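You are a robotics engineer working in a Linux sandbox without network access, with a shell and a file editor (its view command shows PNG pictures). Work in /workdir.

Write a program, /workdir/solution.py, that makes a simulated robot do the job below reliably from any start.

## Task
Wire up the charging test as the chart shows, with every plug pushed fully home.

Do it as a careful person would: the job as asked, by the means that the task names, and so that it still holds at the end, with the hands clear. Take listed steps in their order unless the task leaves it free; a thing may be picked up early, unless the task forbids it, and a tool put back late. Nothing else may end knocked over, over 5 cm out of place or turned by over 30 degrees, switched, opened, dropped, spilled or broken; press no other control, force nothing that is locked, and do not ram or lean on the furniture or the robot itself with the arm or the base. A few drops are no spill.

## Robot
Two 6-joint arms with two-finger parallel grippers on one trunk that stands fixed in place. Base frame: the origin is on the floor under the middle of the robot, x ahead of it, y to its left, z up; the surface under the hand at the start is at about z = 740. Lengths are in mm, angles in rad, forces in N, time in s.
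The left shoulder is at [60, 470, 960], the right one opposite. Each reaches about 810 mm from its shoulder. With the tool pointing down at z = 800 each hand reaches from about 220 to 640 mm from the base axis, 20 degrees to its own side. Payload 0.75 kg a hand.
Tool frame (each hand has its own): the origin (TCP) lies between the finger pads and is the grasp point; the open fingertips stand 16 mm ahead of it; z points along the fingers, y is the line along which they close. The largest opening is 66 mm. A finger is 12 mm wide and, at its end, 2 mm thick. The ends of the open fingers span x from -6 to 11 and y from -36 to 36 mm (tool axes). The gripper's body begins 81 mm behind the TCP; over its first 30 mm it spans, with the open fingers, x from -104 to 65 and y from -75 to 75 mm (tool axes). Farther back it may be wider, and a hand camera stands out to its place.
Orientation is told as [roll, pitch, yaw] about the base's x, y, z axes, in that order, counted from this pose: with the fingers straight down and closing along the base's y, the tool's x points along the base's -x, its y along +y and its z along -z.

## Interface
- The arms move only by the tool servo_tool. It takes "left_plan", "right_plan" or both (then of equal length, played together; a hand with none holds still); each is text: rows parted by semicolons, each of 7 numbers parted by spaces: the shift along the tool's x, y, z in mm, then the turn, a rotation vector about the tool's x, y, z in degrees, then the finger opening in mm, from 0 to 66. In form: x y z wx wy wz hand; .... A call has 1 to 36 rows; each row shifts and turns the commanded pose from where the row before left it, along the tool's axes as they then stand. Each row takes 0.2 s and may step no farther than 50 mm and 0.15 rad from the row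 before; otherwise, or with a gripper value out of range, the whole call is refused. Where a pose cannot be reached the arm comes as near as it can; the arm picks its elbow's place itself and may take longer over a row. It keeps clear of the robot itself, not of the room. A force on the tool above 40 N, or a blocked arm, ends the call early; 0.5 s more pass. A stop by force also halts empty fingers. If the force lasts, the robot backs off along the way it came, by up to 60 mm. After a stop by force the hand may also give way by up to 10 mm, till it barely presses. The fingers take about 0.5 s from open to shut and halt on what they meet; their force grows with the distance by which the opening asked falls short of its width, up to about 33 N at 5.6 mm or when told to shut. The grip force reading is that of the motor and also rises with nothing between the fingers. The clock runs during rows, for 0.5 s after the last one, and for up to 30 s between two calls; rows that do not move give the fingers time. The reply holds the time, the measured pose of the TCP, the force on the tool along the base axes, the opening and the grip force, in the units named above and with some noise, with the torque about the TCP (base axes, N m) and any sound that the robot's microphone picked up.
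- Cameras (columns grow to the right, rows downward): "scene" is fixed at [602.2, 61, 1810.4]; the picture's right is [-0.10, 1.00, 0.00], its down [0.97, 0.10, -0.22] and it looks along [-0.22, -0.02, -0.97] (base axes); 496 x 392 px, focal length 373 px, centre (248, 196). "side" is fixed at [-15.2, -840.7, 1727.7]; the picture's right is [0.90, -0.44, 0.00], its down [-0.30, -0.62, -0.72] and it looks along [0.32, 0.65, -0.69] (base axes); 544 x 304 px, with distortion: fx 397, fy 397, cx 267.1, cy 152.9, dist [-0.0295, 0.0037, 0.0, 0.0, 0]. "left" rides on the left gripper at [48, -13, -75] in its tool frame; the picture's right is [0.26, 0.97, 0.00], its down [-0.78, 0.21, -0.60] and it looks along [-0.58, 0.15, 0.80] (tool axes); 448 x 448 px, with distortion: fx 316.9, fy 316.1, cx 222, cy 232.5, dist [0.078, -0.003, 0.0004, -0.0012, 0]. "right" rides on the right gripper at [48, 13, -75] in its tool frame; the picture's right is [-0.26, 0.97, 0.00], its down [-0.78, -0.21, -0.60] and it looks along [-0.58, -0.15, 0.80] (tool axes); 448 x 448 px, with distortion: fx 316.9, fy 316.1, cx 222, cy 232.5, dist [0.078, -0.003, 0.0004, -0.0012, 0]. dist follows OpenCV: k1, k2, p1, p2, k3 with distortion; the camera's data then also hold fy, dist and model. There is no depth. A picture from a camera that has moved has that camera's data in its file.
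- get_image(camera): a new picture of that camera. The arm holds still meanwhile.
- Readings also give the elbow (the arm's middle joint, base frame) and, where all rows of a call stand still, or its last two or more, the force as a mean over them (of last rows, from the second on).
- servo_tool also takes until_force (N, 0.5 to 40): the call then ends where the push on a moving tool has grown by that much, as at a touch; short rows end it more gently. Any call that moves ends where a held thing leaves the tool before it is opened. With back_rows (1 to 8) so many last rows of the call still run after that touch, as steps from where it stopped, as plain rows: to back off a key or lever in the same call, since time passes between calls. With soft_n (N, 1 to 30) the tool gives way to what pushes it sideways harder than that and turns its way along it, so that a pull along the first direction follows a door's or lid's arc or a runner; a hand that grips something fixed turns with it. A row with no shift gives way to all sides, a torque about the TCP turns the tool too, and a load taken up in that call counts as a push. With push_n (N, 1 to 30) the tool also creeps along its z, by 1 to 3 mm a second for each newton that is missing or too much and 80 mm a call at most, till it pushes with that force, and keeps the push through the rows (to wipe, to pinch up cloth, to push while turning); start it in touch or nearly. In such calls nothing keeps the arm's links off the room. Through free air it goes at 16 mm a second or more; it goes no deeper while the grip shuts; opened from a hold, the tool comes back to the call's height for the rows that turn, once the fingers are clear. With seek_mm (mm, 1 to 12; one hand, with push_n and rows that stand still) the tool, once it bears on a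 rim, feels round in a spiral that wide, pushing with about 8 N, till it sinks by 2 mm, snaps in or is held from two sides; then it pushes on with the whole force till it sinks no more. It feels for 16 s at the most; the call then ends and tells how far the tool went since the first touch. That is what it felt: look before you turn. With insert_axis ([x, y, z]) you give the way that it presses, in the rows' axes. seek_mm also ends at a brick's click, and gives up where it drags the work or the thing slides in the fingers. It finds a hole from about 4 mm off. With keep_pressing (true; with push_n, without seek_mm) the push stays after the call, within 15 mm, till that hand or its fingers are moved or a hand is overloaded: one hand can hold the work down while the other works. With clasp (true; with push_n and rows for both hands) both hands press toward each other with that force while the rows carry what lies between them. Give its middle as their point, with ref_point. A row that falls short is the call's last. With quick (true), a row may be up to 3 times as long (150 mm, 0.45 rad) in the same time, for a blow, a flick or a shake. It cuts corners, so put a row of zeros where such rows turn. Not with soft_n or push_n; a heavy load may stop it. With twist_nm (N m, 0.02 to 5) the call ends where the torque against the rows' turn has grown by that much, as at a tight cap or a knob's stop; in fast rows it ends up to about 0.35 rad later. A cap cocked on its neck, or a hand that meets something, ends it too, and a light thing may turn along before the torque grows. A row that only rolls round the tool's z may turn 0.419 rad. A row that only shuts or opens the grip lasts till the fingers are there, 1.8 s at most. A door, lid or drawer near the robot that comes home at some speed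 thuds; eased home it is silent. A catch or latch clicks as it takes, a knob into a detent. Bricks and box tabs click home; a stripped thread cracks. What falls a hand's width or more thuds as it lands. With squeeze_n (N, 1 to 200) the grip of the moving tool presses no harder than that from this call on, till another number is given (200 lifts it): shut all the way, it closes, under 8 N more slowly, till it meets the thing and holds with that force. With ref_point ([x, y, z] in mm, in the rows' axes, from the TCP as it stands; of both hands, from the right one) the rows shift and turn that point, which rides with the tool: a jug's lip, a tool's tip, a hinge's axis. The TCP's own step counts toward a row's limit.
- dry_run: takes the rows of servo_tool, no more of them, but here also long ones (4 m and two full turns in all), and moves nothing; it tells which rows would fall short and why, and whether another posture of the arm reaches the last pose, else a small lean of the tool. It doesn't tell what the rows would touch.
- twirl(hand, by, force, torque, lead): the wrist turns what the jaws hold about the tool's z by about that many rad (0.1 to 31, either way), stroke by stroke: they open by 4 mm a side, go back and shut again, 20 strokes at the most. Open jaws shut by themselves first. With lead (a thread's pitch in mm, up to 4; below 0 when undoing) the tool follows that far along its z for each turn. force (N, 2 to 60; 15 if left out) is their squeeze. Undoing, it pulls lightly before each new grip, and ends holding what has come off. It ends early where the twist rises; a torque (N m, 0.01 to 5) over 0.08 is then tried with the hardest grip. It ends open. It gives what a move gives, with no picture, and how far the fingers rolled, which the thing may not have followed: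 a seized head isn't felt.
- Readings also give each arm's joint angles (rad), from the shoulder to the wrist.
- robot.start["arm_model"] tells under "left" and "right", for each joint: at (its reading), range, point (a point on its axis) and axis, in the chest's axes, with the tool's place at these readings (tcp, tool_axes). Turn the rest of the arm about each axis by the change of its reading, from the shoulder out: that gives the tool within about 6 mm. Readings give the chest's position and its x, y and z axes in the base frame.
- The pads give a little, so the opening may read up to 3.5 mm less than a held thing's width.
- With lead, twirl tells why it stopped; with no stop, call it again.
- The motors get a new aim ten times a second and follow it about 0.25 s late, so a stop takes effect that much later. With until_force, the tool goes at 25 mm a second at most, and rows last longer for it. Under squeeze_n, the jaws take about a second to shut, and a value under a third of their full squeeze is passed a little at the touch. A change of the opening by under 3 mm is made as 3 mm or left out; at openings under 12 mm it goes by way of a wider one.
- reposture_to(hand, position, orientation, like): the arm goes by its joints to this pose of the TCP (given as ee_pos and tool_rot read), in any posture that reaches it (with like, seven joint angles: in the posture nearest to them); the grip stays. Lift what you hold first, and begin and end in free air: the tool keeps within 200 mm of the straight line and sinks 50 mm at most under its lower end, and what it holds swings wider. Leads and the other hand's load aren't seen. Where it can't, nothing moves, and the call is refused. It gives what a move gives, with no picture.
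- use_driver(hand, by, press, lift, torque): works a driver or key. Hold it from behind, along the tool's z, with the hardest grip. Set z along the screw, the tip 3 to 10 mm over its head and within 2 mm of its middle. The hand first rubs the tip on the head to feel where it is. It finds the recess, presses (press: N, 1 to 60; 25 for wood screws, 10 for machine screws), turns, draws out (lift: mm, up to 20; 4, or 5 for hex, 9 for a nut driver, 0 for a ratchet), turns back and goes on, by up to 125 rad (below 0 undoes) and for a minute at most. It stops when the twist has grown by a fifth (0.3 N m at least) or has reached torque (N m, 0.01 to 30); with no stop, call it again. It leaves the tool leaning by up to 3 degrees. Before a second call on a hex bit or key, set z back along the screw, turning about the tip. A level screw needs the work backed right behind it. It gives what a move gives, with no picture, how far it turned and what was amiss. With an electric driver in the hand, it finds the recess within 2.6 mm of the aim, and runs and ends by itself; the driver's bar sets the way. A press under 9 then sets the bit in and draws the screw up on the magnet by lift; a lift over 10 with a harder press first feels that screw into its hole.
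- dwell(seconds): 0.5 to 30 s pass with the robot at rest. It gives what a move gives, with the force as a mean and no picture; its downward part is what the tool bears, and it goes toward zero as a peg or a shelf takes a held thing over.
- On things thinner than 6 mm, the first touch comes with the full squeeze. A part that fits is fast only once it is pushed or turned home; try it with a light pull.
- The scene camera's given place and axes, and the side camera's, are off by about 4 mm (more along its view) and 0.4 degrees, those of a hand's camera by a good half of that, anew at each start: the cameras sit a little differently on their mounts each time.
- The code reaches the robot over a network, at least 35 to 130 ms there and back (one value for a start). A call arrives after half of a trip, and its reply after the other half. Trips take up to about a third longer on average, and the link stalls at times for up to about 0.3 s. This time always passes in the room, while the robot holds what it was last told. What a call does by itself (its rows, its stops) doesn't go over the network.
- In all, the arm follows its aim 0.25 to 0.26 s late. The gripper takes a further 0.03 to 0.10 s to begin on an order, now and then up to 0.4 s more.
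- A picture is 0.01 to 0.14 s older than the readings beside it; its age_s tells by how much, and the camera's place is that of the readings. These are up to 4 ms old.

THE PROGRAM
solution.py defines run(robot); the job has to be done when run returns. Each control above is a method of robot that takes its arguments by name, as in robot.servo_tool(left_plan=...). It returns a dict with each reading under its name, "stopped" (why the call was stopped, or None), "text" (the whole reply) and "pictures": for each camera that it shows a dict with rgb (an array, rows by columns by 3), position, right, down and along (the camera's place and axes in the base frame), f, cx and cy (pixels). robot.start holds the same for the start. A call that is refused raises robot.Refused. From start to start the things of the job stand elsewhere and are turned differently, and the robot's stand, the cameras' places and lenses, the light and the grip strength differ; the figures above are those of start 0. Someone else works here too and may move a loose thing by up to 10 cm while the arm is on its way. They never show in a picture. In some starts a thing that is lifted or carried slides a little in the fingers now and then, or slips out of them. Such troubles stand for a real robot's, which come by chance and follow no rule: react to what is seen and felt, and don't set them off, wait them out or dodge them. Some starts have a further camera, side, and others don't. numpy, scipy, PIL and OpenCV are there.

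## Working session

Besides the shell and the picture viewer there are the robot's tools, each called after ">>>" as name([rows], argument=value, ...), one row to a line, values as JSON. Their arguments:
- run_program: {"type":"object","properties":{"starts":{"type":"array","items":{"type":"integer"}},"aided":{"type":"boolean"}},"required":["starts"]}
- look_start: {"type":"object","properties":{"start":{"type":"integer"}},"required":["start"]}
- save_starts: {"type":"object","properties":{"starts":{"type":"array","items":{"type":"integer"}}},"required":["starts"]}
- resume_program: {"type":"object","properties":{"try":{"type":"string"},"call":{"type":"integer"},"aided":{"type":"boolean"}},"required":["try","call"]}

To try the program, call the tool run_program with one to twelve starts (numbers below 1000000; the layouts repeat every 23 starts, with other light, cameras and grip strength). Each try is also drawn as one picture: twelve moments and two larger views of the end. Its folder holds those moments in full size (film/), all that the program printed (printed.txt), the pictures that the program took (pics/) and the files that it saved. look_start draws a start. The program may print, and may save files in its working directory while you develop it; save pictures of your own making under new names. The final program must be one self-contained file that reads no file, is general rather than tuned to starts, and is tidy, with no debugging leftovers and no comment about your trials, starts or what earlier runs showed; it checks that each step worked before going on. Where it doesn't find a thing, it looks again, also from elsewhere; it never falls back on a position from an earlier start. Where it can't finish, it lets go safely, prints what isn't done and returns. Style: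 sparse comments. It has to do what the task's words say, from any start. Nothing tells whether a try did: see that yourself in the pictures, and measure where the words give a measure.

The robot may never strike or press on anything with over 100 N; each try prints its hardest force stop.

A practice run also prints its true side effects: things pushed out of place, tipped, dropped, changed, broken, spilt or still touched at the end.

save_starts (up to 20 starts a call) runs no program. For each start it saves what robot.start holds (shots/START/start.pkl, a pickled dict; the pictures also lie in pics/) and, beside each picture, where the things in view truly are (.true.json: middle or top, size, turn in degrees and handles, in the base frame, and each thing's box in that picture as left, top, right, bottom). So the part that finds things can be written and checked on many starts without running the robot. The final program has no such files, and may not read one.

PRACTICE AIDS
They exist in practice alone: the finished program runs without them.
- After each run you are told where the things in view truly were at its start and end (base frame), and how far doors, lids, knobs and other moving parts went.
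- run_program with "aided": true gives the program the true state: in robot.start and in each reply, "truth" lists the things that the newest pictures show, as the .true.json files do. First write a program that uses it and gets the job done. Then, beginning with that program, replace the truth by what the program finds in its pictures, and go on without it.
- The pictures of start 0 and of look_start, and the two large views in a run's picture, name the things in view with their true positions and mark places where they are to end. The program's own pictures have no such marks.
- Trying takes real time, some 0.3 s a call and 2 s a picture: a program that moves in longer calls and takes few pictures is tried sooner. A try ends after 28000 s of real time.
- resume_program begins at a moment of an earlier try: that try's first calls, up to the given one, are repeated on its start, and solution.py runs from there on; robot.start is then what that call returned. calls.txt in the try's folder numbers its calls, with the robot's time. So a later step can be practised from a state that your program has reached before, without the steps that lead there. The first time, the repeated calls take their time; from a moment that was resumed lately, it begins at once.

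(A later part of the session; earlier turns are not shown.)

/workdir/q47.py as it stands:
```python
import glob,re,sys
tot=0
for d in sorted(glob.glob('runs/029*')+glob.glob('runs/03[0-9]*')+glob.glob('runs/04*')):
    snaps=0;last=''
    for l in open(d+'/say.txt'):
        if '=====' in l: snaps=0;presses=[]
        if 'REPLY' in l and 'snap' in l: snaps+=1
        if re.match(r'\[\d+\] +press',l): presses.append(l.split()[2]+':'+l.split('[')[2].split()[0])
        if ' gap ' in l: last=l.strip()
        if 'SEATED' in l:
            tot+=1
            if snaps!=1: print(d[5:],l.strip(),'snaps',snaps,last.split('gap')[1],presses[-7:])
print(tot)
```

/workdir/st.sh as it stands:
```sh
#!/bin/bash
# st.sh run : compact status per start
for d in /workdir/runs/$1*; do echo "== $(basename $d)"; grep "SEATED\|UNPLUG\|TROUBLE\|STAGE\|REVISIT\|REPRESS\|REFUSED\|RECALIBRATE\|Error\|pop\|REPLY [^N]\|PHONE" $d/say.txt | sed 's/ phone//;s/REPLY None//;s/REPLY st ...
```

>>> run_program(starts=[1104,1128,1152,1176,1200,1225,1249,1274])

```text
start 1104: the program ran to its end; ended at 680 s after 485 calls; force stops 0; side effects: none; picture: runs/035_start1104/film.png
truly, at the start (base frame, mm): charging lead middle [366.0, 351.0, 742.0]; wide plug middle [466.0, 376.0, 744.0], turned -106.0 degrees; narrow plug middle [437.0, 277.0, 744.0], turned -106.0 degrees; charging lead middle [367.0, -25.0, 742.0]; wide plug middle [398.0, 66.0, 744.0], turned -56.0 degrees; narrow plug middle [477.0, -9.0, 744.0], turned -54.0 degrees; charging lead middle [376.0, -16.0, 743.0]; wide plug middle [466.0, 36.0, 744.0], turned -92.0 degrees; narrow plug middle [463.0, -69.0, 744.0], turned -88.0 degrees; charging lead middle [274.0, -347.0, 741.0]; wide plug middle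 [336.0, -265.0, 744.0], turned -68.0 degrees; narrow plug middle [376.0, -361.0, 744.0], turned -68.0 degrees; power lead middle [357.0, -157.0, 742.0]; round plug middle [457.0, -130.0, 745.0], turned -105.0 degrees; round plug middle [431.0, -230.0, 745.0], turned -105.0 degrees; cased phone middle [611.0, 163.0, 776.0], turned -90.0 degrees
truly, at the end (base frame, mm): charging lead middle [460.0, 146.0, 765.0]; wide plug middle [527.0, 40.0, 776.0], turned -90.0 degrees; narrow plug middle [527.0, 255.0, 776.0], turned -89.0 degrees; charging lead middle [459.0, 144.0, 759.0]; wide plug middle [526.0, 81.0, 776.0], turned -91.0 degrees; narrow plug middle [527.0, 163.0, 776.0], turned -90.0 degrees; charging lead middle [452.0, -99.0, 765.0]; wide plug middle [526.0, 0.0, 776.0], turned -89.0 degrees; narrow plug middle [527.0, -198.0, 776.0], turned -91.0 degrees; charging lead middle [440.0, -278.0, 758.0]; wide plug middle [526.0, -238.0, 776.0], turned -90.0 degrees; narrow plug middle [527.0, -318.0, 776.0], turned -90.0 degrees; power lead middle [439.0, -79.0, 758.0]; round plug middle [527.0, -40.0, 776.0], turned -89.0 degrees; round plug middle [527.0, -120.0, 776.0], turned -90.0 degrees; cased phone middle [611.0, -318.0, 776.0], turned -90.0 degrees

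start 1128: the program ran to its end; ended at 765 s after 515 calls; force stops 0; side effects: none; picture: runs/035_start1128/film.png
truly, at the start (base frame, mm): charging lead middle [430.0, 362.0, 742.0]; wide plug middle [523.0, 408.0, 744.0], turned -94.0 degrees; narrow plug middle [515.0, 304.0, 744.0], turned -94.0 degrees; charging lead middle [335.0, 178.0, 743.0]; wide plug middle [438.0, 175.0, 744.0], turned -123.0 degrees; narrow plug middle [382.0, 87.0, 745.0], turned -122.0 degrees; charging lead middle [386.0, 126.0, 742.0]; wide plug middle [489.0, 123.0, 744.0], turned -122.0 degrees; narrow plug middle [434.0, 35.0, 744.0], turned -122.0 degrees; charging lead middle [345.0, -316.0, 742.0]; wide plug middle [448.0, -317.0, 744.0], turned -121.0 degrees; narrow plug middle [394.0, -406.0, 744.0], turned -121.0 degrees; power lead middle [294.0, -173.0, 742.0]; round plug middle [386.0, -125.0, 745.0], turned -92.0 degrees; round plug middle [381.0, -229.0, 745.0], turned -92.0 degrees
truly, at the end (base frame, mm): charging lead middle [461.0, 148.0, 765.0]; wide plug middle [526.0, 41.0, 776.0], turned -91.0 degrees; narrow plug middle [527.0, 256.0, 776.0], turned -90.0 degrees; charging lead middle [458.0, 142.0, 759.0]; wide plug middle [526.0, 81.0, 776.0], turned -91.0 degrees; narrow plug middle [527.0, 163.0, 776.0], turned -89.0 degrees; charging lead middle [452.0, -99.0, 765.0]; wide plug middle [526.0, 0.0, 776.0], turned -89.0 degrees; narrow plug middle [527.0, -198.0, 776.0], turned -90.0 degrees; charging lead middle [440.0, -277.0, 758.0]; wide plug middle [526.0, -238.0, 776.0], turned -90.0 degrees; narrow plug middle [527.0, -318.0, 776.0], turned -90.0 degrees; power lead middle [439.0, -80.0, 757.0]; round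 plug middle [527.0, -40.0, 776.0], turned -90.0 degrees; round plug middle [527.0, -120.0, 776.0], turned -90.0 degrees; cased phone middle [611.0, -318.0, 776.0], turned -90.0 degrees

start 1152: the program ran to its end; ended at 693 s after 496 calls; force stops 0; side effects: none; picture: runs/035_start1152/film.png
truly, at the start (base frame, mm): charging lead middle [308.0, 303.0, 743.0]; wide plug middle [409.0, 324.0, 744.0], turned -109.0 degrees; narrow plug middle [375.0, 225.0, 745.0], turned -109.0 degrees; charging lead middle [371.0, 202.0, 742.0]; wide plug middle [466.0, 242.0, 744.0], turned -98.0 degrees; narrow plug middle [452.0, 139.0, 744.0], turned -98.0 degrees; charging lead middle [326.0, 53.0, 742.0]; wide plug middle [429.0, 55.0, 744.0], turned -119.0 degrees; narrow plug middle [378.0, -36.0, 744.0], turned -119.0 degrees; charging lead middle [295.0, -452.0, 742.0]; wide plug middle [352.0, -366.0, 744.0], turned -64.0 degrees; narrow plug middle [398.0, -460.0, 744.0], turned -64.0 degrees; power lead middle [299.0, -252.0, 742.0]; round plug middle [350.0, -162.0, 745.0], turned -59.0 degrees; round plug middle [403.0, -252.0, 745.0], turned -59.0 degrees; cased phone middle [561.0, 113.0, 776.0], turned -90.0 degrees
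truly, at the end (base frame, mm): charging lead middle [411.0, 97.0, 764.0]; wide plug middle [476.0, -10.0, 776.0], turned -91.0 degrees; narrow plug middle [477.0, 205.0, 776.0], turned -90.0 degrees; charging lead middle [407.0, 89.0, 759.0]; wide plug middle [476.0, 30.0, 776.0], turned -90.0 degrees; narrow plug middle [477.0, 113.0, 776.0], turned -90.0 degrees; charging lead middle [401.0, -149.0, 764.0]; wide plug middle [476.0, -50.0, 776.0], turned -89.0 degrees; narrow plug middle [476.0, -248.0, 776.0], turned -92.0 degrees; charging lead middle [389.0, -330.0, 761.0]; wide plug middle [476.0, -288.0, 776.0], turned -90.0 degrees; narrow plug middle [477.0, -369.0, 776.0], turned -90.0 degrees; power lead middle [389.0, -130.0, 756.0]; round plug middle [477.0, -90.0, 776.0], turned -89.0 degrees; round plug middle [477.0, -170.0, 776.0], turned -89.0 degrees; speaker cover middle [468.0, 550.0, 754.0], turned -90.0 degrees

start 1176: the program ran to its end; ended at 732 s after 521 calls; force stops 0; side effects: none; picture: runs/035_start1176/film.png
truly, at the start (base frame, mm): charging lead middle [246.0, 237.0, 742.0]; wide plug middle [347.0, 255.0, 744.0], turned -111.0 degrees; narrow plug middle [311.0, 157.0, 744.0], turned -111.0 degrees; charging lead middle [334.0, -14.0, 742.0]; wide plug middle [375.0, 76.0, 744.0], turned -61.0 degrees; narrow plug middle [442.0, -11.0, 744.0], turned -58.0 degrees; charging lead middle [334.0, -8.0, 744.0]; wide plug middle [433.0, 34.0, 744.0], turned -97.0 degrees; narrow plug middle [411.0, -70.0, 744.0], turned -93.0 degrees; charging lead middle [315.0, -340.0, 742.0]; wide plug middle [407.0, -294.0, 744.0], turned -95.0 degrees; narrow plug middle [399.0, -398.0, 744.0], turned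 -95.0 degrees; power lead middle [265.0, -169.0, 742.0]; round plug middle [364.0, -137.0, 745.0], turned -102.0 degrees; round plug middle [342.0, -239.0, 745.0], turned -102.0 degrees; cased phone middle [561.0, -318.0, 776.0], turned -90.0 degrees
truly, at the end (base frame, mm): charging lead middle [409.0, 150.0, 766.0]; wide plug middle [476.0, 41.0, 776.0], turned -91.0 degrees; narrow plug middle [477.0, 255.0, 776.0], turned -90.0 degrees; charging lead middle [404.0, 137.0, 759.0]; wide plug middle [476.0, 81.0, 776.0], turned -91.0 degrees; narrow plug middle [477.0, 163.0, 776.0], turned -90.0 degrees; charging lead middle [402.0, -98.0, 766.0]; wide plug middle [476.0, 0.0, 776.0], turned -89.0 degrees; narrow plug middle [477.0, -198.0, 776.0], turned -90.0 degrees; charging lead middle [390.0, -278.0, 758.0]; wide plug middle [476.0, -238.0, 776.0], turned -90.0 degrees; narrow plug middle [477.0, -318.0, 776.0], turned -90.0 degrees; power lead middle [389.0, -80.0, 758.0]; round plug middle [477.0, -40.0, 776.0], turned -89.0 degrees; round plug middle [477.0, -120.0, 776.0], turned -90.0 degrees; cased phone middle [561.0, -318.0, 776.0], turned -90.0 degrees

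start 1200: the program ran to its end; ended at 743 s after 518 calls; force stops 0; side effects: none; picture: runs/035_start1200/film.png
truly, at the start (base frame, mm): charging lead middle [380.0, 161.0, 742.0]; wide plug middle [479.0, 192.0, 744.0], turned -103.0 degrees; narrow plug middle [455.0, 90.0, 744.0], turned -103.0 degrees; charging lead middle [340.0, 43.0, 743.0]; wide plug middle [392.0, 132.0, 745.0], turned -61.0 degrees; narrow plug middle [443.0, 41.0, 744.0], turned -61.0 degrees; charging lead middle [377.0, -109.0, 742.0]; wide plug middle [445.0, -31.0, 744.0], turned -72.0 degrees; narrow plug middle [477.0, -130.0, 744.0], turned -72.0 degrees; charging lead middle [307.0, -430.0, 742.0]; wide plug middle [357.0, -340.0, 744.0], turned -60.0 degrees; narrow plug middle [410.0, -429.0, 744.0], turned -60.0 degrees; power lead middle [360.0, -251.0, 742.0]; round plug middle [426.0, -171.0, 745.0], turned -70.0 degrees; round plug middle [462.0, -269.0, 745.0], turned -70.0 degrees; cased phone middle [611.0, 113.0, 776.0], turned -90.0 degrees
truly, at the end (base frame, mm): charging lead middle [459.0, 95.0, 759.0]; wide plug middle [526.0, 30.0, 776.0], turned -90.0 degrees; narrow plug middle [527.0, 114.0, 776.0], turned -90.0 degrees; charging lead middle [459.0, 100.0, 767.0]; wide plug middle [526.0, -9.0, 776.0], turned -91.0 degrees; narrow plug middle [527.0, 205.0, 776.0], turned -90.0 degrees; charging lead middle [452.0, -149.0, 764.0]; wide plug middle [526.0, -50.0, 776.0], turned -89.0 degrees; narrow plug middle [527.0, -248.0, 776.0], turned -90.0 degrees; charging lead middle [439.0, -329.0, 761.0]; wide plug middle [526.0, -288.0, 776.0], turned -90.0 degrees; narrow plug middle [527.0, -369.0, 776.0], turned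 -90.0 degrees; power lead middle [439.0, -132.0, 757.0]; round plug middle [527.0, -90.0, 776.0], turned -89.0 degrees; round plug middle [527.0, -170.0, 776.0], turned -89.0 degrees; board cover middle [518.0, 640.0, 754.0], turned -90.0 degrees

start 1225: the program ran to its end; ended at 716 s after 515 calls; force stops 0; side effects: none; picture: runs/035_start1225/film.png
truly, at the start (base frame, mm): charging lead middle [381.0, 202.0, 742.0]; wide plug middle [469.0, 254.0, 744.0], turned -91.0 degrees; narrow plug middle [469.0, 150.0, 744.0], turned -91.0 degrees; charging lead middle [284.0, 156.0, 743.0]; wide plug middle [371.0, 212.0, 745.0], turned -89.0 degrees; narrow plug middle [374.0, 107.0, 744.0], turned -89.0 degrees; charging lead middle [336.0, -76.0, 742.0]; wide plug middle [396.0, 5.0, 744.0], turned -65.0 degrees; narrow plug middle [440.0, -89.0, 744.0], turned -65.0 degrees; charging lead middle [288.0, -376.0, 742.0]; wide plug middle [330.0, -282.0, 744.0], turned -55.0 degrees; narrow plug middle [391.0, -367.0, 744.0], turned -55.0 degrees; power lead middle [253.0, -164.0, 742.0]; round plug middle [352.0, -133.0, 745.0], turned -103.0 degrees; round plug middle [328.0, -235.0, 745.0], turned -103.0 degrees; cased phone middle [561.0, 163.0, 776.0], turned -90.0 degrees
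truly, at the end (base frame, mm): charging lead middle [403.0, 112.0, 758.0]; wide plug middle [476.0, 80.0, 776.0], turned -91.0 degrees; narrow plug middle [477.0, 163.0, 776.0], turned -90.0 degrees; charging lead middle [409.0, 152.0, 767.0]; wide plug middle [476.0, 40.0, 776.0], turned -90.0 degrees; narrow plug middle [477.0, 255.0, 776.0], turned -90.0 degrees; charging lead middle [404.0, -97.0, 758.0]; wide plug middle [476.0, 0.0, 776.0], turned -90.0 degrees; narrow plug middle [477.0, -198.0, 776.0], turned -90.0 degrees; charging lead middle [389.0, -280.0, 760.0]; wide plug middle [476.0, -238.0, 776.0], turned -90.0 degrees; narrow plug middle [477.0, -319.0, 776.0], turned -89.0 degrees; power lead middle [389.0, -80.0, 758.0]; round plug middle [477.0, -40.0, 776.0], turned -89.0 degrees; round plug middle [477.0, -120.0, 776.0], turned -89.0 degrees; cased phone middle [561.0, -318.0, 776.0], turned -90.0 degrees

start 1249: the program ran to its end; ended at 768 s after 517 calls; force stops 0; side effects: none; picture: runs/035_start1249/film.png
truly, at the start (base frame, mm): charging lead middle [403.0, 350.0, 742.0]; wide plug middle [475.0, 424.0, 744.0], turned -75.0 degrees; narrow plug middle [502.0, 324.0, 744.0], turned -75.0 degrees; charging lead middle [322.0, 160.0, 742.0]; wide plug middle [400.0, 227.0, 744.0], turned -80.0 degrees; narrow plug middle [418.0, 124.0, 744.0], turned -80.0 degrees; charging lead middle [321.0, 23.0, 742.0]; wide plug middle [407.0, 79.0, 744.0], turned -88.0 degrees; narrow plug middle [411.0, -25.0, 744.0], turned -88.0 degrees; charging lead middle [284.0, -214.0, 742.0]; wide plug middle [386.0, -224.0, 745.0], turned -126.0 degrees; narrow plug middle [325.0, -308.0, 744.0], turned -126.0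 degrees; power lead middle [304.0, -161.0, 743.0]; round plug middle [355.0, -71.0, 745.0], turned -60.0 degrees; round plug middle [408.0, -160.0, 745.0], turned -60.0 degrees; cased phone middle [611.0, -268.0, 776.0], turned -90.0 degrees
truly, at the end (base frame, mm): charging lead middle [459.0, 199.0, 767.0]; wide plug middle [526.0, 90.0, 776.0], turned -90.0 degrees; narrow plug middle [527.0, 305.0, 776.0], turned -90.0 degrees; charging lead middle [455.0, 187.0, 759.0]; wide plug middle [526.0, 130.0, 776.0], turned -91.0 degrees; narrow plug middle [527.0, 213.0, 776.0], turned -90.0 degrees; charging lead middle [454.0, -47.0, 758.0]; wide plug middle [526.0, 50.0, 776.0], turned -90.0 degrees; narrow plug middle [527.0, -148.0, 776.0], turned -92.0 degrees; charging lead middle [440.0, -228.0, 759.0]; wide plug middle [526.0, -188.0, 776.0], turned -90.0 degrees; narrow plug middle [527.0, -269.0, 776.0], turned -89.0 degrees; power lead middle [439.0, -29.0, 757.0]; round plug middle [527.0, 10.0, 776.0], turned -88.0 degrees; round plug middle [527.0, -70.0, 776.0], turned -90.0 degrees; blue return box left inner wall middle [423.0, -653.0, 741.0], turned to 0.0 degrees (shut 90.0, open 0.0)
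truly, parts that move: blue return box left inner wall turns from 90 (shut) to 0 (open) degrees: 0 at the start, 0 to 0 on the way, 0 at the end

start 1274: the program ran to its end; ended at 774 s after 524 calls; force stops 0; side effects: none; picture: runs/035_start1274/film.png
truly, at the start (base frame, mm): charging lead middle [407.0, 338.0, 742.0]; wide plug middle [511.0, 336.0, 744.0], turned -122.0 degrees; narrow plug middle [456.0, 247.0, 744.0], turned -122.0 degrees; charging lead middle [361.0, 48.0, 742.0]; wide plug middle [447.0, 93.0, 744.0], turned -94.0 degrees; narrow plug middle [439.0, -11.0, 744.0], turned -94.0 degrees; charging lead middle [266.0, 91.0, 740.0]; wide plug middle [367.0, 112.0, 744.0], turned -109.0 degrees; narrow plug middle [333.0, 14.0, 744.0], turned -109.0 degrees; charging lead middle [256.0, -193.0, 738.0]; wide plug middle [358.0, -184.0, 744.0], turned -116.0 degrees; narrow plug middle [313.0, -278.0, 744.0], turned -116.0 degrees; power lead middle [365.0, -222.0, 745.0]; round plug middle [428.0, -143.0, 745.0], turned -68.0 degrees; round plug middle [468.0, -239.0, 745.0], turned -68.0 degrees; cased phone middle [583.0, -318.0, 776.0], turned -90.0 degrees
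truly, at the end (base frame, mm): charging lead middle [467.0, 154.0, 757.0]; wide plug middle [526.0, 40.0, 776.0], turned -91.0 degrees; narrow plug middle [527.0, 255.0, 776.0], turned -90.0 degrees; charging lead middle [457.0, -104.0, 769.0]; wide plug middle [526.0, 0.0, 776.0], turned -89.0 degrees; narrow plug middle [527.0, -198.0, 776.0], turned -91.0 degrees; charging lead middle [457.0, 143.0, 762.0]; wide plug middle [526.0, 80.0, 776.0], turned -90.0 degrees; narrow plug middle [527.0, 163.0, 776.0], turned -90.0 degrees; charging lead middle [440.0, -278.0, 759.0]; wide plug middle [526.0, -238.0, 777.0], turned -90.0 degrees; narrow plug middle [527.0, -318.0, 776.0], turned -90.0 degrees; power lead middle [439.0, -78.0, 759.0]; round plug middle [527.0, -40.0, 776.0], turned -89.0 degrees; round plug middle [527.0, -120.0, 776.0], turned -89.0 degrees; speaker cover middle [518.0, 600.0, 754.0], turned -90.0 degrees
```

```bash
cd /workdir; cp -r src src_035; ./st.sh 035; python3 q47.py | tail -20; wc -l src/*.py; cat mk.sh
```

```text
== 035_start1104
[13] PHONE 3 [63] +HUB IN [99] +SUPPLY OUT [152] +METER OUT [158] REFUSED 2 [194] +YELLOW [247] +HUB 3 [280] +METER IN [335] +HUB 1 [375] +GREEN [431] +RED [467] +HUB 2 
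taps 10
== 035_start1128
[65] +HUB IN [102] +SUPPLY OUT [157] +METER OUT [192] +YELLOW [247] +HUB 3 [294] +METER IN [356] +HUB 1 [406] +GREEN [460] +RED [498] +HUB 2 
taps 13
== 035_start1152
[63] +HUB IN [97] +SUPPLY OUT [154] +METER IN [191] +HUB 3 [258] +YELLOW [293] +METER OUT [348] +HUB 1 [387] +GREEN [440] +RED [478] +HUB 2 
taps 11
== 035_start1176
[63] +HUB IN [109] +SUPPLY OUT [165] +METER OUT [203] +YELLOW [260] +HUB 3 [296] +METER IN [354] +HUB 1 [393] +GREEN [450] STOP [464] +HUB 2 [503] +RED 
taps 12
== 035_start1200
[67] +HUB IN [103] +SUPPLY OUT [158] +HUB 3 [205] +METER IN [262] +METER OUT [301] +YELLOW [356] +HUB 1 [401] +GREEN [460] +HUB 2 [501] +RED 
taps 12
== 035_start1225
[78] +HUB 3 [113] +METER IN [166] +HUB IN [205] +SUPPLY OUT [260] +YELLOW [301] +METER OUT [362] +GREEN [400] +HUB 1 [456] +HUB 2 [497] +RED 
taps 11
== 035_start1249
[65] +METER OUT [101] +YELLOW [165] +HUB 3 [204] +METER IN [267] +HUB 1 [306] +GREEN [363] +HUB 2 [402] +RED [459] +HUB IN [499] +SUPPLY OUT 
taps 12
== 035_start1274
[13] PHONE 3 [68] +HUB IN [111] +SUPPLY OUT [166] +METER OUT [206] +YELLOW [272] +HUB 3 [312] +METER IN [365] +HUB 1 [401] +GREEN [466] +HUB 2 [504] +RED 
taps 11
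034_start1077 [503] SEATED HUB 2 snaps 0  HUB 2 1.00 0.94 out 0.3 skew 1 [0.53 0.5 ] ['10:3.5', '15:5.3', '19:6.63', '23:8.02', '27:7.93', '31:8.92']
034_start974 [297] SEATED HUB 3 snaps 0  HUB 3 0.93 0.96 out 1.6 skew 4 [-0.53  0.24] ['10:3.81', '15:5.72', '19:6.28', '23:6.97', '27:7.97', '31:8.55']
406
   230 src/a_base.py
   225 src/b_view.py
   461 src/c_arm.py
   380 src/d_find.py
    41 src/dbg.py
   366 src/e_hand.py
   453 src/f_job.py
    16 src/x_res.py
    49 src/y1.py
    46 src/y2.py
    78 src/y3.py
    37 src/y4.py
    30 src/y5.py
  2412 total
#!/bin/bash
cd /workdir; cat $(for f in "$@"; do echo src/$f*.py; done) src/dbg.py > solution.py; python3 -c "import solution"
```

```bash
cd /workdir; cat src/a_base.py src/b_view.py
```

```text
"""Wires up the charging test with two soft arms, guided by the hand cameras.

Lengths are in mm. Poses are (position, rotation matrix) in the bench frame: the origin lies on the
bench top under the front faces of the devices, x points into the sockets, y to the left, z up.
"""
import collections
import functools
import itertools
import math

import cv2
import numpy as np
from scipy.spatial.transform import Rotation

HANDS = ("left", "right")
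EX, EY, EZ = np.eye(3)
CORNERS = np.array(list(itertools.product((-1, 1), repeat=3)))
TOOL_DOWN = np.diag([-1.0, 1.0, -1.0])


class Trouble(Exception):
    """A step did not work and may be tried again."""


# ---------------------------------------------------------------- geometry

def rod(v):
    return cv2.Rodrigues(np.array(v, float))[0]


def unrod(R):
    return Rotation.from_matrix(R).as_rotvec()


def norm(v):
    return np.linalg.norm(v, axis=-1)


def unit(v):
    return v / np.maximum(norm(v), 1e-9)[..., None]


def wrap(a):
    return (a + math.pi) % (2 * math.pi) - math.pi


def turn(yaw):
    return rod(EZ * yaw)


def heading(R):
    return math.atan2(R[1, 0], R[0, 0])


def nearest_rotation(M):
    u, _, v = np.linalg.svd(np.array(M, float))
    return u @ v


def chain(a, b):
    return a[0] + a[1] @ b[0], a[1] @ b[1]


def inverse(a):
    return -a[1].T @ a[0], a[1].T


def shifted(a, d):
    return a[0] + d, a[1]


def at_height(a, z):
    return np.r_[a[0][:2], z], a[1]


def backed(a, distance):
    return a[0] - a[1][:, 2] * distance, a[1]


def placed(points, a):
    return points @ a[1].T + a[0]


def rolled(a, angle):
    return a[0], a[1] @ rod(EX * angle)


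def nudged(a, d):
    return a[0] + d[:3], rod(d[3:]) @ a[1]


def gap(a, b):
    """The shift and turn that take pose b to pose a."""
    return np.r_[a[0] - b[0], unrod(a[1] @ b[1].T)]


def lean(tilt, yaw=0.0):
    """Tool orientation with the fingers leaning forward by tilt degrees."""
    return turn(yaw) @ rod(-EY * math.radians(tilt)) @ TOOL_DOWN


def spread(mm, deg):
    return np.r_[np.broadcast_to(mm, 3), np.radians(np.broadcast_to(deg, 3))]


def pairs(*v):
    return np.array(v, float).reshape(-1, 2)


def oval(a, b, ra, rb, n=12, first=0, last=360):
    t = np.radians(np.linspace(first, last, n, endpoint=abs(last - first) < 360))
    return np.c_[a + ra * np.cos(t), b + rb * np.sin(t)]


def oblong(a, b, ra, rb):
    return pairs(a - ra, b - rb, a + ra, b - rb, a + ra, b + rb, a - ra, b + rb)


# ---------------------------------------------------------------- the equipment

SOCKET_Z, BENCH_EDGE, BENCH_FRONT = 36.0, 430.0, -260.0
PHONES = {"red": 255.0, "green": 163.0, "yellow": -318.0}
# name: plug that fits, y, number of the phone (0 for the screwed-down boxes)
SOCKETS = {
    "HUB 1": ("wide", 80.0, 0), "HUB 2": ("wide", 40.0, 0), "HUB 3": ("wide", 0.05, 0),
    "HUB IN": ("round", -39.9, 0), "SUPPLY OUT": ("round", -119.85, 0),
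    "METER IN": ("narrow", -197.8, 0), "METER OUT": ("wide", -237.85, 0),
    "RED phone": ("narrow", 255.0, 1), "GREEN phone": ("narrow", 163.0, 2), "YELLOW phone": ("narrow", -318.0, 3),
}
# the first socket of a link takes the end that is on the left while the lead lies untwisted
CHART = [("HUB 1", "GREEN phone"), ("HUB 2", "RED phone"), ("HUB 3", "METER IN"),
         ("METER OUT", "YELLOW phone"), ("HUB IN", "SUPPLY OUT")]
LINKS = {socket: link for link in CHART for socket in link}
# kind: half sizes of the body, radii of its long and end edges, length of the metal nose
PLUGS = {"wide": (np.array([15.0, 8.5, 4.5]), (2.3, 0.6), 9.0),
         "narrow": (np.array([13.5, 6.5, 4.0]), (2.0, 0.5), 7.0),
         "round": (np.array([15.0, 5.5, 5.5]), (3.6, 1.2), 10.0)}
# depth, y, half width, height
BOXES = [(84, 20, 82, 50), (120, -120, 37, 60), (84, -218, 42, 50)] + [(155, y, 38, 41) for y in PHONES.values()]
SOLIDS = np.array([[[1.0, y - w, -1], [d, y + w, h - 0.8]] for d, y, w, h in BOXES])
# silhouette of a finger in the tool frame; y counts from its gripping face
FINGER = np.array([[14.77, 15.97, -16.5], [8.24, 2.06, 15.67], [8.24, -0.03, 15.67],
                   [-1.44, -0.15, 15.42], [-13.55, 3.25, -17.96]])
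PINCH = np.array([3.4, 0.0, 15.55])

DARK = -np.ones(3) / 3
HUE = {"red": np.array([1, -0.5, -0.5]), "green": np.array([-0.6, 1, -0.4]),
       "yellow": np.array([0.6, 0.4, -1]), "blue": np.array([-0.8, -0.2, 1])}
# advance and outlines of the printed characters, 141 units high
GLYPHS = {
    "1": (114, [pairs(13, 0, 108, 0, 108, 21, 76, 21, 76, 141, 49, 141, 14, 118, 14, 96, 48, 117, 48, 21, 13, 21)]),
    "2": (114, [pairs(7, 0, 106, 0, 106, 23, 40, 23, 49, 35, 90, 71, 103, 96, 100, 123, 82, 140, 56, 143, 27, 136,
                      8, 103, 37, 101, 43, 116, 57, 121, 71, 116, 75, 102, 69, 87, 23, 43, 7, 20)]),
    "3": (114, [pairs(5, 38, 20, 8, 56, -2, 93, 8, 107, 39, 98, 61, 73, 72, 95, 84, 103, 106, 90, 133, 56, 143,
                      22, 133, 7, 104, 35, 102, 41, 116, 55, 121, 70, 116, 74, 102, 68, 88, 41, 83, 41, 60,
                      71, 55, 78, 41, 72, 25, 56, 20, 41, 26, 33, 41)]),
    "I": (57, [pairs(14, 0, 43, 0, 43, 141, 14, 141)]),
    "N": (148, [pairs(14, 0, 40, 0, 39, 107, 100, 0, 134, 0, 134, 141, 108, 141, 109, 33, 47, 141, 14, 141)]),
    "O": (159, [oval(80, 70.5, 72.5, 74, 14), oval(80, 70.5, 42, 50.5)[::-1]]),
    "U": (148, [np.r_[oval(74, 54, 62, 57, 7, 180, 360), pairs(135, 141, 106, 141),
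                      oval(74, 54, 32, 33, 5, 360, 180), pairs(42, 141, 12, 141)]]),
    "T": (125, [pairs(48, 0, 77, 0, 77, 118, 123, 118, 123, 141, 2, 141, 2, 118, 48, 118)]),
}


def word(text, middle, base, height, width):
    at, out = -sum(GLYPHS[c][0] for c in text) / 2, []
    for c in text:
        out += [(g + [at, 0]) * [width / 141, height / 141] + [middle, base] for g in GLYPHS[c][1]]
        at += GLYPHS[c][0]
    return out


class Landmarks:
    """Points along the printed and coloured edges of the devices, with the colour step across each."""

    def __init__(self):
        self.rows = []
        light = np.array([0.7, 0.3, 0])
        mouths = {"wide": (6.75, 2.94), "narrow": (4.59, 1.6)}
        for kind, y, part in SOCKETS.values():
            z = SOCKET_Z - (0.2 if part else 0)
            mouth = oval(-y, z, 3.37, 3.37) if kind == "round" else oblong(-y, z, *mouths[kind])
            self.front([mouth], DARK, part, x=0.25 if part else 0, weight=2)
        for name in ("1", "2", "3", "IN"):
            y = SOCKETS["HUB " + name][1]
            self.front(word(name, -y - 0.21, 12.4, 11.62, 11.8), DARK)
            self.top(word(name, -y - 0.3, 6.64, 15.41, 15.61), 50, DARK)
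        self.front(word("OUT", 119.7, 12.7, 11.04, 10.92), DARK)
        self.top(word("OUT", 119.83, 8.91, 11.08, 10.83), 60.05, DARK)
        self.top([oblong(119.83, 58.65, 25.28, 15.63)], 60.05, -DARK)
        self.top([oblong(217.81, 41.74, 28.39, 11.34)], 50.05, -DARK)
        self.front(word("IN", 197.78, 12.3, 11.79, 11.79) + word("OUT", 237.73, 12.67, 11.07, 10.9), light)
        self.top(word("IN", 197.77, 6.13, 16.27, 15.78) + word("OUT", 237.85, 8.58, 11.66, 10.87), 50.05, light)
        self.front([pairs(179, 0, 204, 0), pairs(232, 0, 257, 0)], HUE["blue"], weight=0.5)
        for part, (colour, y) in enumerate(PHONES.items(), 1):
            self.front([pairs(-y - 36, 0, -y + 36, 0)], DARK, x=2.92, weight=0.5)
            self.front([pairs(-y - 26, 29.62, -y + 26, 29.62)], HUE[colour], part, x=0.25, weight=0.5)
            self.top([oblong(-y, 73.71, 30.72, 64.85)], 42.88, -HUE[colour], part, weight=0.5)
            self.top([oblong(-y, 44.32, 22.23, 13.5)], 43.1, -DARK, part)
        rows = np.array(self.rows)
        self.point, self.tangent, self.facing, self.step = np.split(rows[:, :12], 4, axis=1)
        self.part, self.weight = rows[:, 12].astype(int), rows[:, 13]

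    def front(self, shapes, step, part=0, x=0.0, weight=1.0):
        for g in shapes:
            self.add(np.c_[np.full(len(g), x), -g[:, 0], g[:, 1]], [*-EX, *step, part, weight])

    def top(self, shapes, z, step, part=0, weight=1.0):
        for g in shapes:
            self.add(np.c_[g[:, 1], -g[:, 0], np.full(len(g), z)], [*EZ, *step, part, weight])

    def add(self, corners, tail):
        for a, b in zip(corners, corners[1:] if len(corners) == 2 else np.roll(corners, -1, 0)):
            length = norm(b - a)
            count = int(min(max(2, round(length / 1.6) - 1), length ** 0.62 + 1))
            for u in np.linspace(1 / length, 1 - 1 / length, count) if length > 2.6 else [0.5]:
                self.rows.append([*(a + u * (b - a)), *((b - a) / length), *tail])

    def placed(self, phones):
        """Points and tangents with each phone shifted and turned in its cradle."""
        point, tangent = self.point.copy(), self.tangent.copy()
        for part, (y, (dx, dy, yaw)) in enumerate(zip(PHONES.values(), phones), 1):
            i, R = self.part == part, turn(yaw)
            point[i] = (point[i] - EY * y) @ R.T + [dx, y + dy, 0]
            tangent[i] = tangent[i] @ R.T
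        return point, tangent


MARKS = Landmarks()


# ---------------------------------------------------------------- pictures

class View:
    """One picture with the pose of its camera (axes: right, down, along)."""

    def __init__(self, picture):
        self.rgb = np.ascontiguousarray(picture["rgb"])
        self.soft = cv2.GaussianBlur(self.rgb.astype(np.float32), (0, 0), 0.7)
        self.focal = np.array([picture["f"], picture.get("fy", picture["f"])])
        self.centre = np.array([picture["cx"], picture["cy"]]) - 0.5
        self.dist = np.array(picture.get("dist", np.zeros(5)), float)
        axes = np.array([picture["right"], picture["down"], picture["along"]]).T
        self.pose = np.array(picture["position"], float), nearest_rotation(axes)
        self.size = np.array(self.rgb.shape[1::-1])
        self.free = np.ones(self.rgb.shape[:2], np.uint8)

    def pixels(self, local):
        depth = np.maximum(local[..., 2], 1e-3)
        x, y = local[..., 0] / depth, local[..., 1] / depth
        k1, k2, p1, p2 = self.dist[:4]
        r = np.minimum(x * x + y * y, 2.5)
        k = 1 + k1 * r + k2 * r * r
        bent = [x * k + 2 * p1 * x * y + p2 * (r + 2 * x * x), y * k + p1 * (r + 2 * y * y) + 2 * p2 * x * y]
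        return np.clip(np.stack(bent, -1) * self.focal + self.centre, -1e4, 1e4)

    def project(self, points):
        return self.pixels((points - self.pose[0]) @ self.pose[1])

    def slopes(self, points):
        """Pixels per mm that each point moves: points by picture axes by space axes."""
        here = self.project(points)
        return np.stack([(self.project(points + 0.05 * a) - here) / 0.05 for a in np.eye(3)], -1)

    def shows(self, uv):
        ok = (uv > 3).all(-1) & (uv < self.size - 4).all(-1)
        i = np.where(ok[..., None], uv, 0).round().astype(int)
        return ok & (self.free[i[..., 1], i[..., 0]] > 0)

    def sample(self, uv, image):
        uv = uv.astype(np.float32)
        return cv2.remap(image, uv[..., 0], uv[..., 1], cv2.INTER_LINEAR, borderMode=cv2.BORDER_REPLICATE)

    def edges(self, points, tangents):
        uv = self.project(points)
        return uv, unit(self.project(points + 0.2 * tangents) - uv)[:, ::-1] * [1, -1]

    def cover(self, points, margin):
        """Marks the part of the picture behind a convex solid as unusable."""
        hull = cv2.convexHull(self.project(points).round().astype(np.int32))
        cv2.fillConvexPoly(self.free, hull, 0)
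        cv2.polylines(self.free, [hull], True, 0, 2 * margin + 1)

    def seek(self, uv, normals, steps, reach, image=None):
        """Offset along each normal to the best matching edge, and a weight from that edge's contrast."""
        along = np.arange(-reach - 1, reach + 1.01, 0.5)
        grid = uv[:, None] + normals[:, None] * along[None, :, None]
        side = (normals[:, ::-1] * [1, -1])[:, None]
        values = sum(self.sample(grid + side * a, self.soft if image is None else image) for a in (-0.8, 0, 0.8)) / 3
        rise = np.einsum("nkc,nc->nk", values[:, 2:] - values[:, :-2], steps)
        rise /= 25 + values.max((1, 2))[:, None]
        along, mid = along[2:-2], rise[:, 1:-1]
        peak = (mid >= rise[:, 2:]) & (mid > rise[:, :-2])
        score = np.where(peak, np.minimum(mid, 0.12 + 0.2 * mid) * np.exp(-0.5 * (along / (0.7 * reach + 0.5)) ** 2), -1)
        i, row = score.argmax(1), np.arange(len(uv))
        a, b, c = rise[row, i], rise[row, i + 1], rise[row, i + 2]
        offset = along[i] + 0.25 * np.clip((a - c) / np.minimum(a - 2 * b + c, -1e-6), -1, 1)
        return offset, np.where(score.max(1) > 0, np.clip((b - 0.02) / 0.06, 0, 1), 0)

    def gradients(self, image=None):
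        image = cv2.GaussianBlur(self.soft if image is None else image, (0, 0), 1.0)
        level = 8 * (cv2.dilate(image.max(2), np.ones((7, 7))) + 25)[..., None]
        gx, gy = cv2.Sobel(image, -1, 1, 0) / level, cv2.Sobel(image, -1, 0, 1) / level
        gain = self.free / (0.03 + np.sqrt((gx * gx + gy * gy).max(2)))
        return cv2.GaussianBlur(np.concatenate([gx, gy], 2) * gain[..., None], (0, 0), 0.8)

    def slide(self, uv, normals, steps, reach, rolls=(0,), zooms=(1,), image=None):
        """The edge points after the shift, roll and zoom that match the picture best."""
        pad, middle, stride = reach + 60, uv.mean(0), 2 if reach > 12 else 1
        field = np.pad(self.gradients(image), ((pad, pad), (pad, pad), (0, 0)))
        some = np.linspace(0, len(uv) - 1, min(len(uv), 300)).astype(int)
        weights = np.c_[normals[:, :1] * steps, normals[:, 1:] * steps][some].astype(np.float32)
        best = (-np.inf, uv)
        for roll, zoom in itertools.product(rolls, zooms):
            moved = (uv - middle) @ turn(roll)[:2, :2].T * zoom + middle
            cells = np.clip(moved[some].round().astype(int), -50, self.size + 50) + pad
            total = sum(field[y - reach:y + reach + 1:stride, x - reach:x + reach + 1:stride] @ w
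                        for (x, y), w in zip(cells, weights))
            at = np.unravel_index(total.argmax(), total.shape)
            if total[at] > best[0]:
                best = total[at], moved + np.array(at[::-1]) * stride - reach
        return best[1]


def hidden(points, eye, solids=SOLIDS):
    ray = eye - points
    ray = np.where(np.abs(ray) < 1e-6, 1e-6, ray)[:, None]
    a, b = (solids[None, :, 0] - points[:, None]) / ray, (solids[None, :, 1] - points[:, None]) / ray
    enter, leave = np.minimum(a, b).max(2), np.maximum(a, b).min(2)
    return ((enter < leave) & (enter > 0) & (enter < 1)).any(1)


def within(points, solids, margin):
    points = points[:, None]
    return ((points > solids[:, 0] - margin) & (points < solids[:, 1] + margin)).all(2).any(1)


def robust(weights, errors, reach):
    return weights / (1 + (errors / (0.25 * reach)) ** 2) ** 1.5


def fit_pose(view, outline, pose, doubt, reaches, image=None, noise=0.7):
    """Moves a rigid thing till its outline lies on the picture's edges.

    outline(pose) gives points, tangents and colour steps; doubt is the covariance of the given pose.
    Returns the pose, its covariance and the share of the outline that was found.
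    """
    first, prior = pose, np.linalg.inv(doubt)
    for reach in reaches:
        points, tangents, steps = outline(pose)
        uv, normals = view.edges(points, tangents)
        ok = view.shows(uv)
        if ok.sum() < 6:
            return first, doubt, 0.0
        offset, weight = view.seek(uv[ok], normals[ok], steps[ok], reach, image)
        pull = np.einsum("nk,nkj->nj", normals[ok], view.slopes(points[ok]))
        J, error = np.c_[pull, np.cross(points[ok] - pose[0], pull)], offset
        for _ in range(4):
            w = robust(weight, error, reach + 1) / noise ** 2
            H = J.T @ (J * w[:, None]) + prior
            d = np.linalg.solve(H, J.T @ (w * offset) - prior @ gap(pose, first))
            error = offset - J @ d
        pose = nudged(pose, d)
    return pose, np.linalg.inv(H), float(((np.abs(error) < 1.0) & (weight > 0.2)).mean())


def finger_outline(width):
    points, tangents = [], []
    for side in (1, -1):
        corners = (FINGER + EY * width / 2) * [1, side, 1]
        for a, b, count in ((0, 1, 14), (2, 3, 8), (3, 4, 14)):
            points += [corners[a] + u * (corners[b] - corners[a]) for u in np.linspace(0.15, 0.85, count)]
            tangents += [unit(corners[b] - corners[a]) * side] * count
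    return np.array(points), np.array(tangents)


def finger_solids(width):
    whole = np.r_[FINGER[1:4], [[19.5, 26, -40], [-22, 5.5, -42], [-22, 26, -42], [22, 5, -40]]]
    return [(whole + EY * width / 2) * [1, side, 1] for side in (1, -1)]


def find_mount(view, mount, width):
    """The hand camera's pose in the tool frame, from where it sees the fingers."""
    points, tangents = finger_outline(width)
    steps = np.tile(DARK, (len(points), 1))
    view.pose = mount
    uv, normals = view.edges(points, tangents)
    goal = view.slide(uv, normals, steps, 40, zooms=np.arange(0.88, 1.13, 0.015))
    shift = np.zeros(3)
    for _ in range(3):
        error = goal - view.project(points + shift)
        shift += np.linalg.lstsq(view.slopes(points + shift).reshape(-1, 3), error.ravel(), rcond=None)[0]
    pose, _, share = fit_pose(view, lambda p: ((points - PINCH) @ p[1].T + p[0], tangents @ p[1].T, steps),
                              (PINCH + shift, np.eye(3)), np.diag(spread(3, 0.25) ** 2), (5, 3, 2, 2))
    return chain(shifted(inverse(pose), PINCH), mount), share


def orange(image):
    return np.minimum(image[..., 0] - image[..., 1], 1.3 * (image[..., 1] - image[..., 2]))


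def plug_corners(kind, pose, grow=0.0):
    return placed(CORNERS * (PLUGS[kind][0] + grow), pose)


@functools.lru_cache(None)
def plug_edges(kind):
    """Points on the rounded edges of a plug's body: centre and radius of the rounding, and the normals on its two sides."""
    half, radii, _ = PLUGS[kind]
    rows, axes = [], np.eye(3)
    for axis, sa, sb in itertools.product(range(3), (-1, 1), (-1, 1)):
        a, b, radius = sa * axes[(axis + 1) % 3], sb * axes[(axis + 2) % 3], radii[axis > 0]
        span = half[axis] - (radii[0] if axis else 1.5)
        rows += [[*((half - radius) * (a + b) + u * axes[axis]), *a, *b, radius] for u in np.linspace(-span, span, (16, 14, 4)[axis])]
    for signs in CORNERS if kind == "round" else ():
        for normal in signs * np.c_[np.zeros(12), oval(0, 0, 1, 1, 12, 8, 82)][::4 if signs[0] > 0 else 1]:
            centre = signs * (half - np.array(radii)[[1, 0, 0]]) + normal * (radii[0] - radii[1])
            rows.append([*centre, *(signs * EX), *normal, radii[1]])
    return np.split(np.array(rows), [3, 6, 9], axis=1)


def plug_outline(view, kind, pose):
    """Points along the silhouette of a plug's body, with tangents such that the normals point inward."""
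    (centres, a, b, radii), eye, tail = plug_edges(kind), placed(view.pose[0], inverse(pose)), -PLUGS[kind][0][0]
    rays, tangents = centres - eye, np.cross(a, b)
    tangents *= np.sign((np.cross(rays, tangents) * (a + b)).sum(1, keepdims=True))
    points = centres + radii * unit(np.cross(rays, tangents))
    stub = np.array([[[-8, -3.6, -3.6], [-0.1, 3.6, 3.6]], [[-30, -3, -5], [-8, 3, 2]]]) * (0.75 if kind == "round" else 1) + EX * tail
    ok = (((rays * a).sum(1) < 0) != ((rays * b).sum(1) < 0)) & ~hidden(points, eye, stub)
    return placed(points[ok], pose), tangents[ok] @ pose[1].T


def fit_plug(view, kind, pose, doubt, reaches, search=0):
    image = -view.soft.mean(2, keepdims=True) if kind == "round" else np.clip(orange(view.soft), 0, None)[..., None]
    image = np.dstack([image, view.soft.max(2), view.soft.max(2)])

    def outline(pose):
        points, tangents = plug_outline(view, kind, pose)
        return points, tangents, np.tile(EX, (len(points), 1))

    if search:
        points, tangents, steps = outline(pose)
        uv, normals = view.edges(points, tangents)
        goal = view.slide(uv, normals, steps, search, rolls=np.radians([-12, -6, 0, 6, 12]), image=image)
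        J = view.slopes(points)
        J = np.concatenate([J, np.cross((points - pose[0])[:, None], J)], 2).reshape(-1, 6)
        pose = nudged(pose, np.linalg.solve(J.T @ J / 10 + np.linalg.inv(doubt), J.T @ (goal - uv).ravel() / 10))
    return fit_pose(view, outline, pose, doubt, reaches, image)


def best_fit(view, kind, poses, *how):
    """The pose and share of the best of the fits that begin at these poses; the first is the likeliest."""
    fits = [fit_plug(view, kind, pose, *how) for pose in poses]
    return max(fits, key=lambda fit: fit[2] - 0.07 * (fit is not fits[0]))[::2]
```

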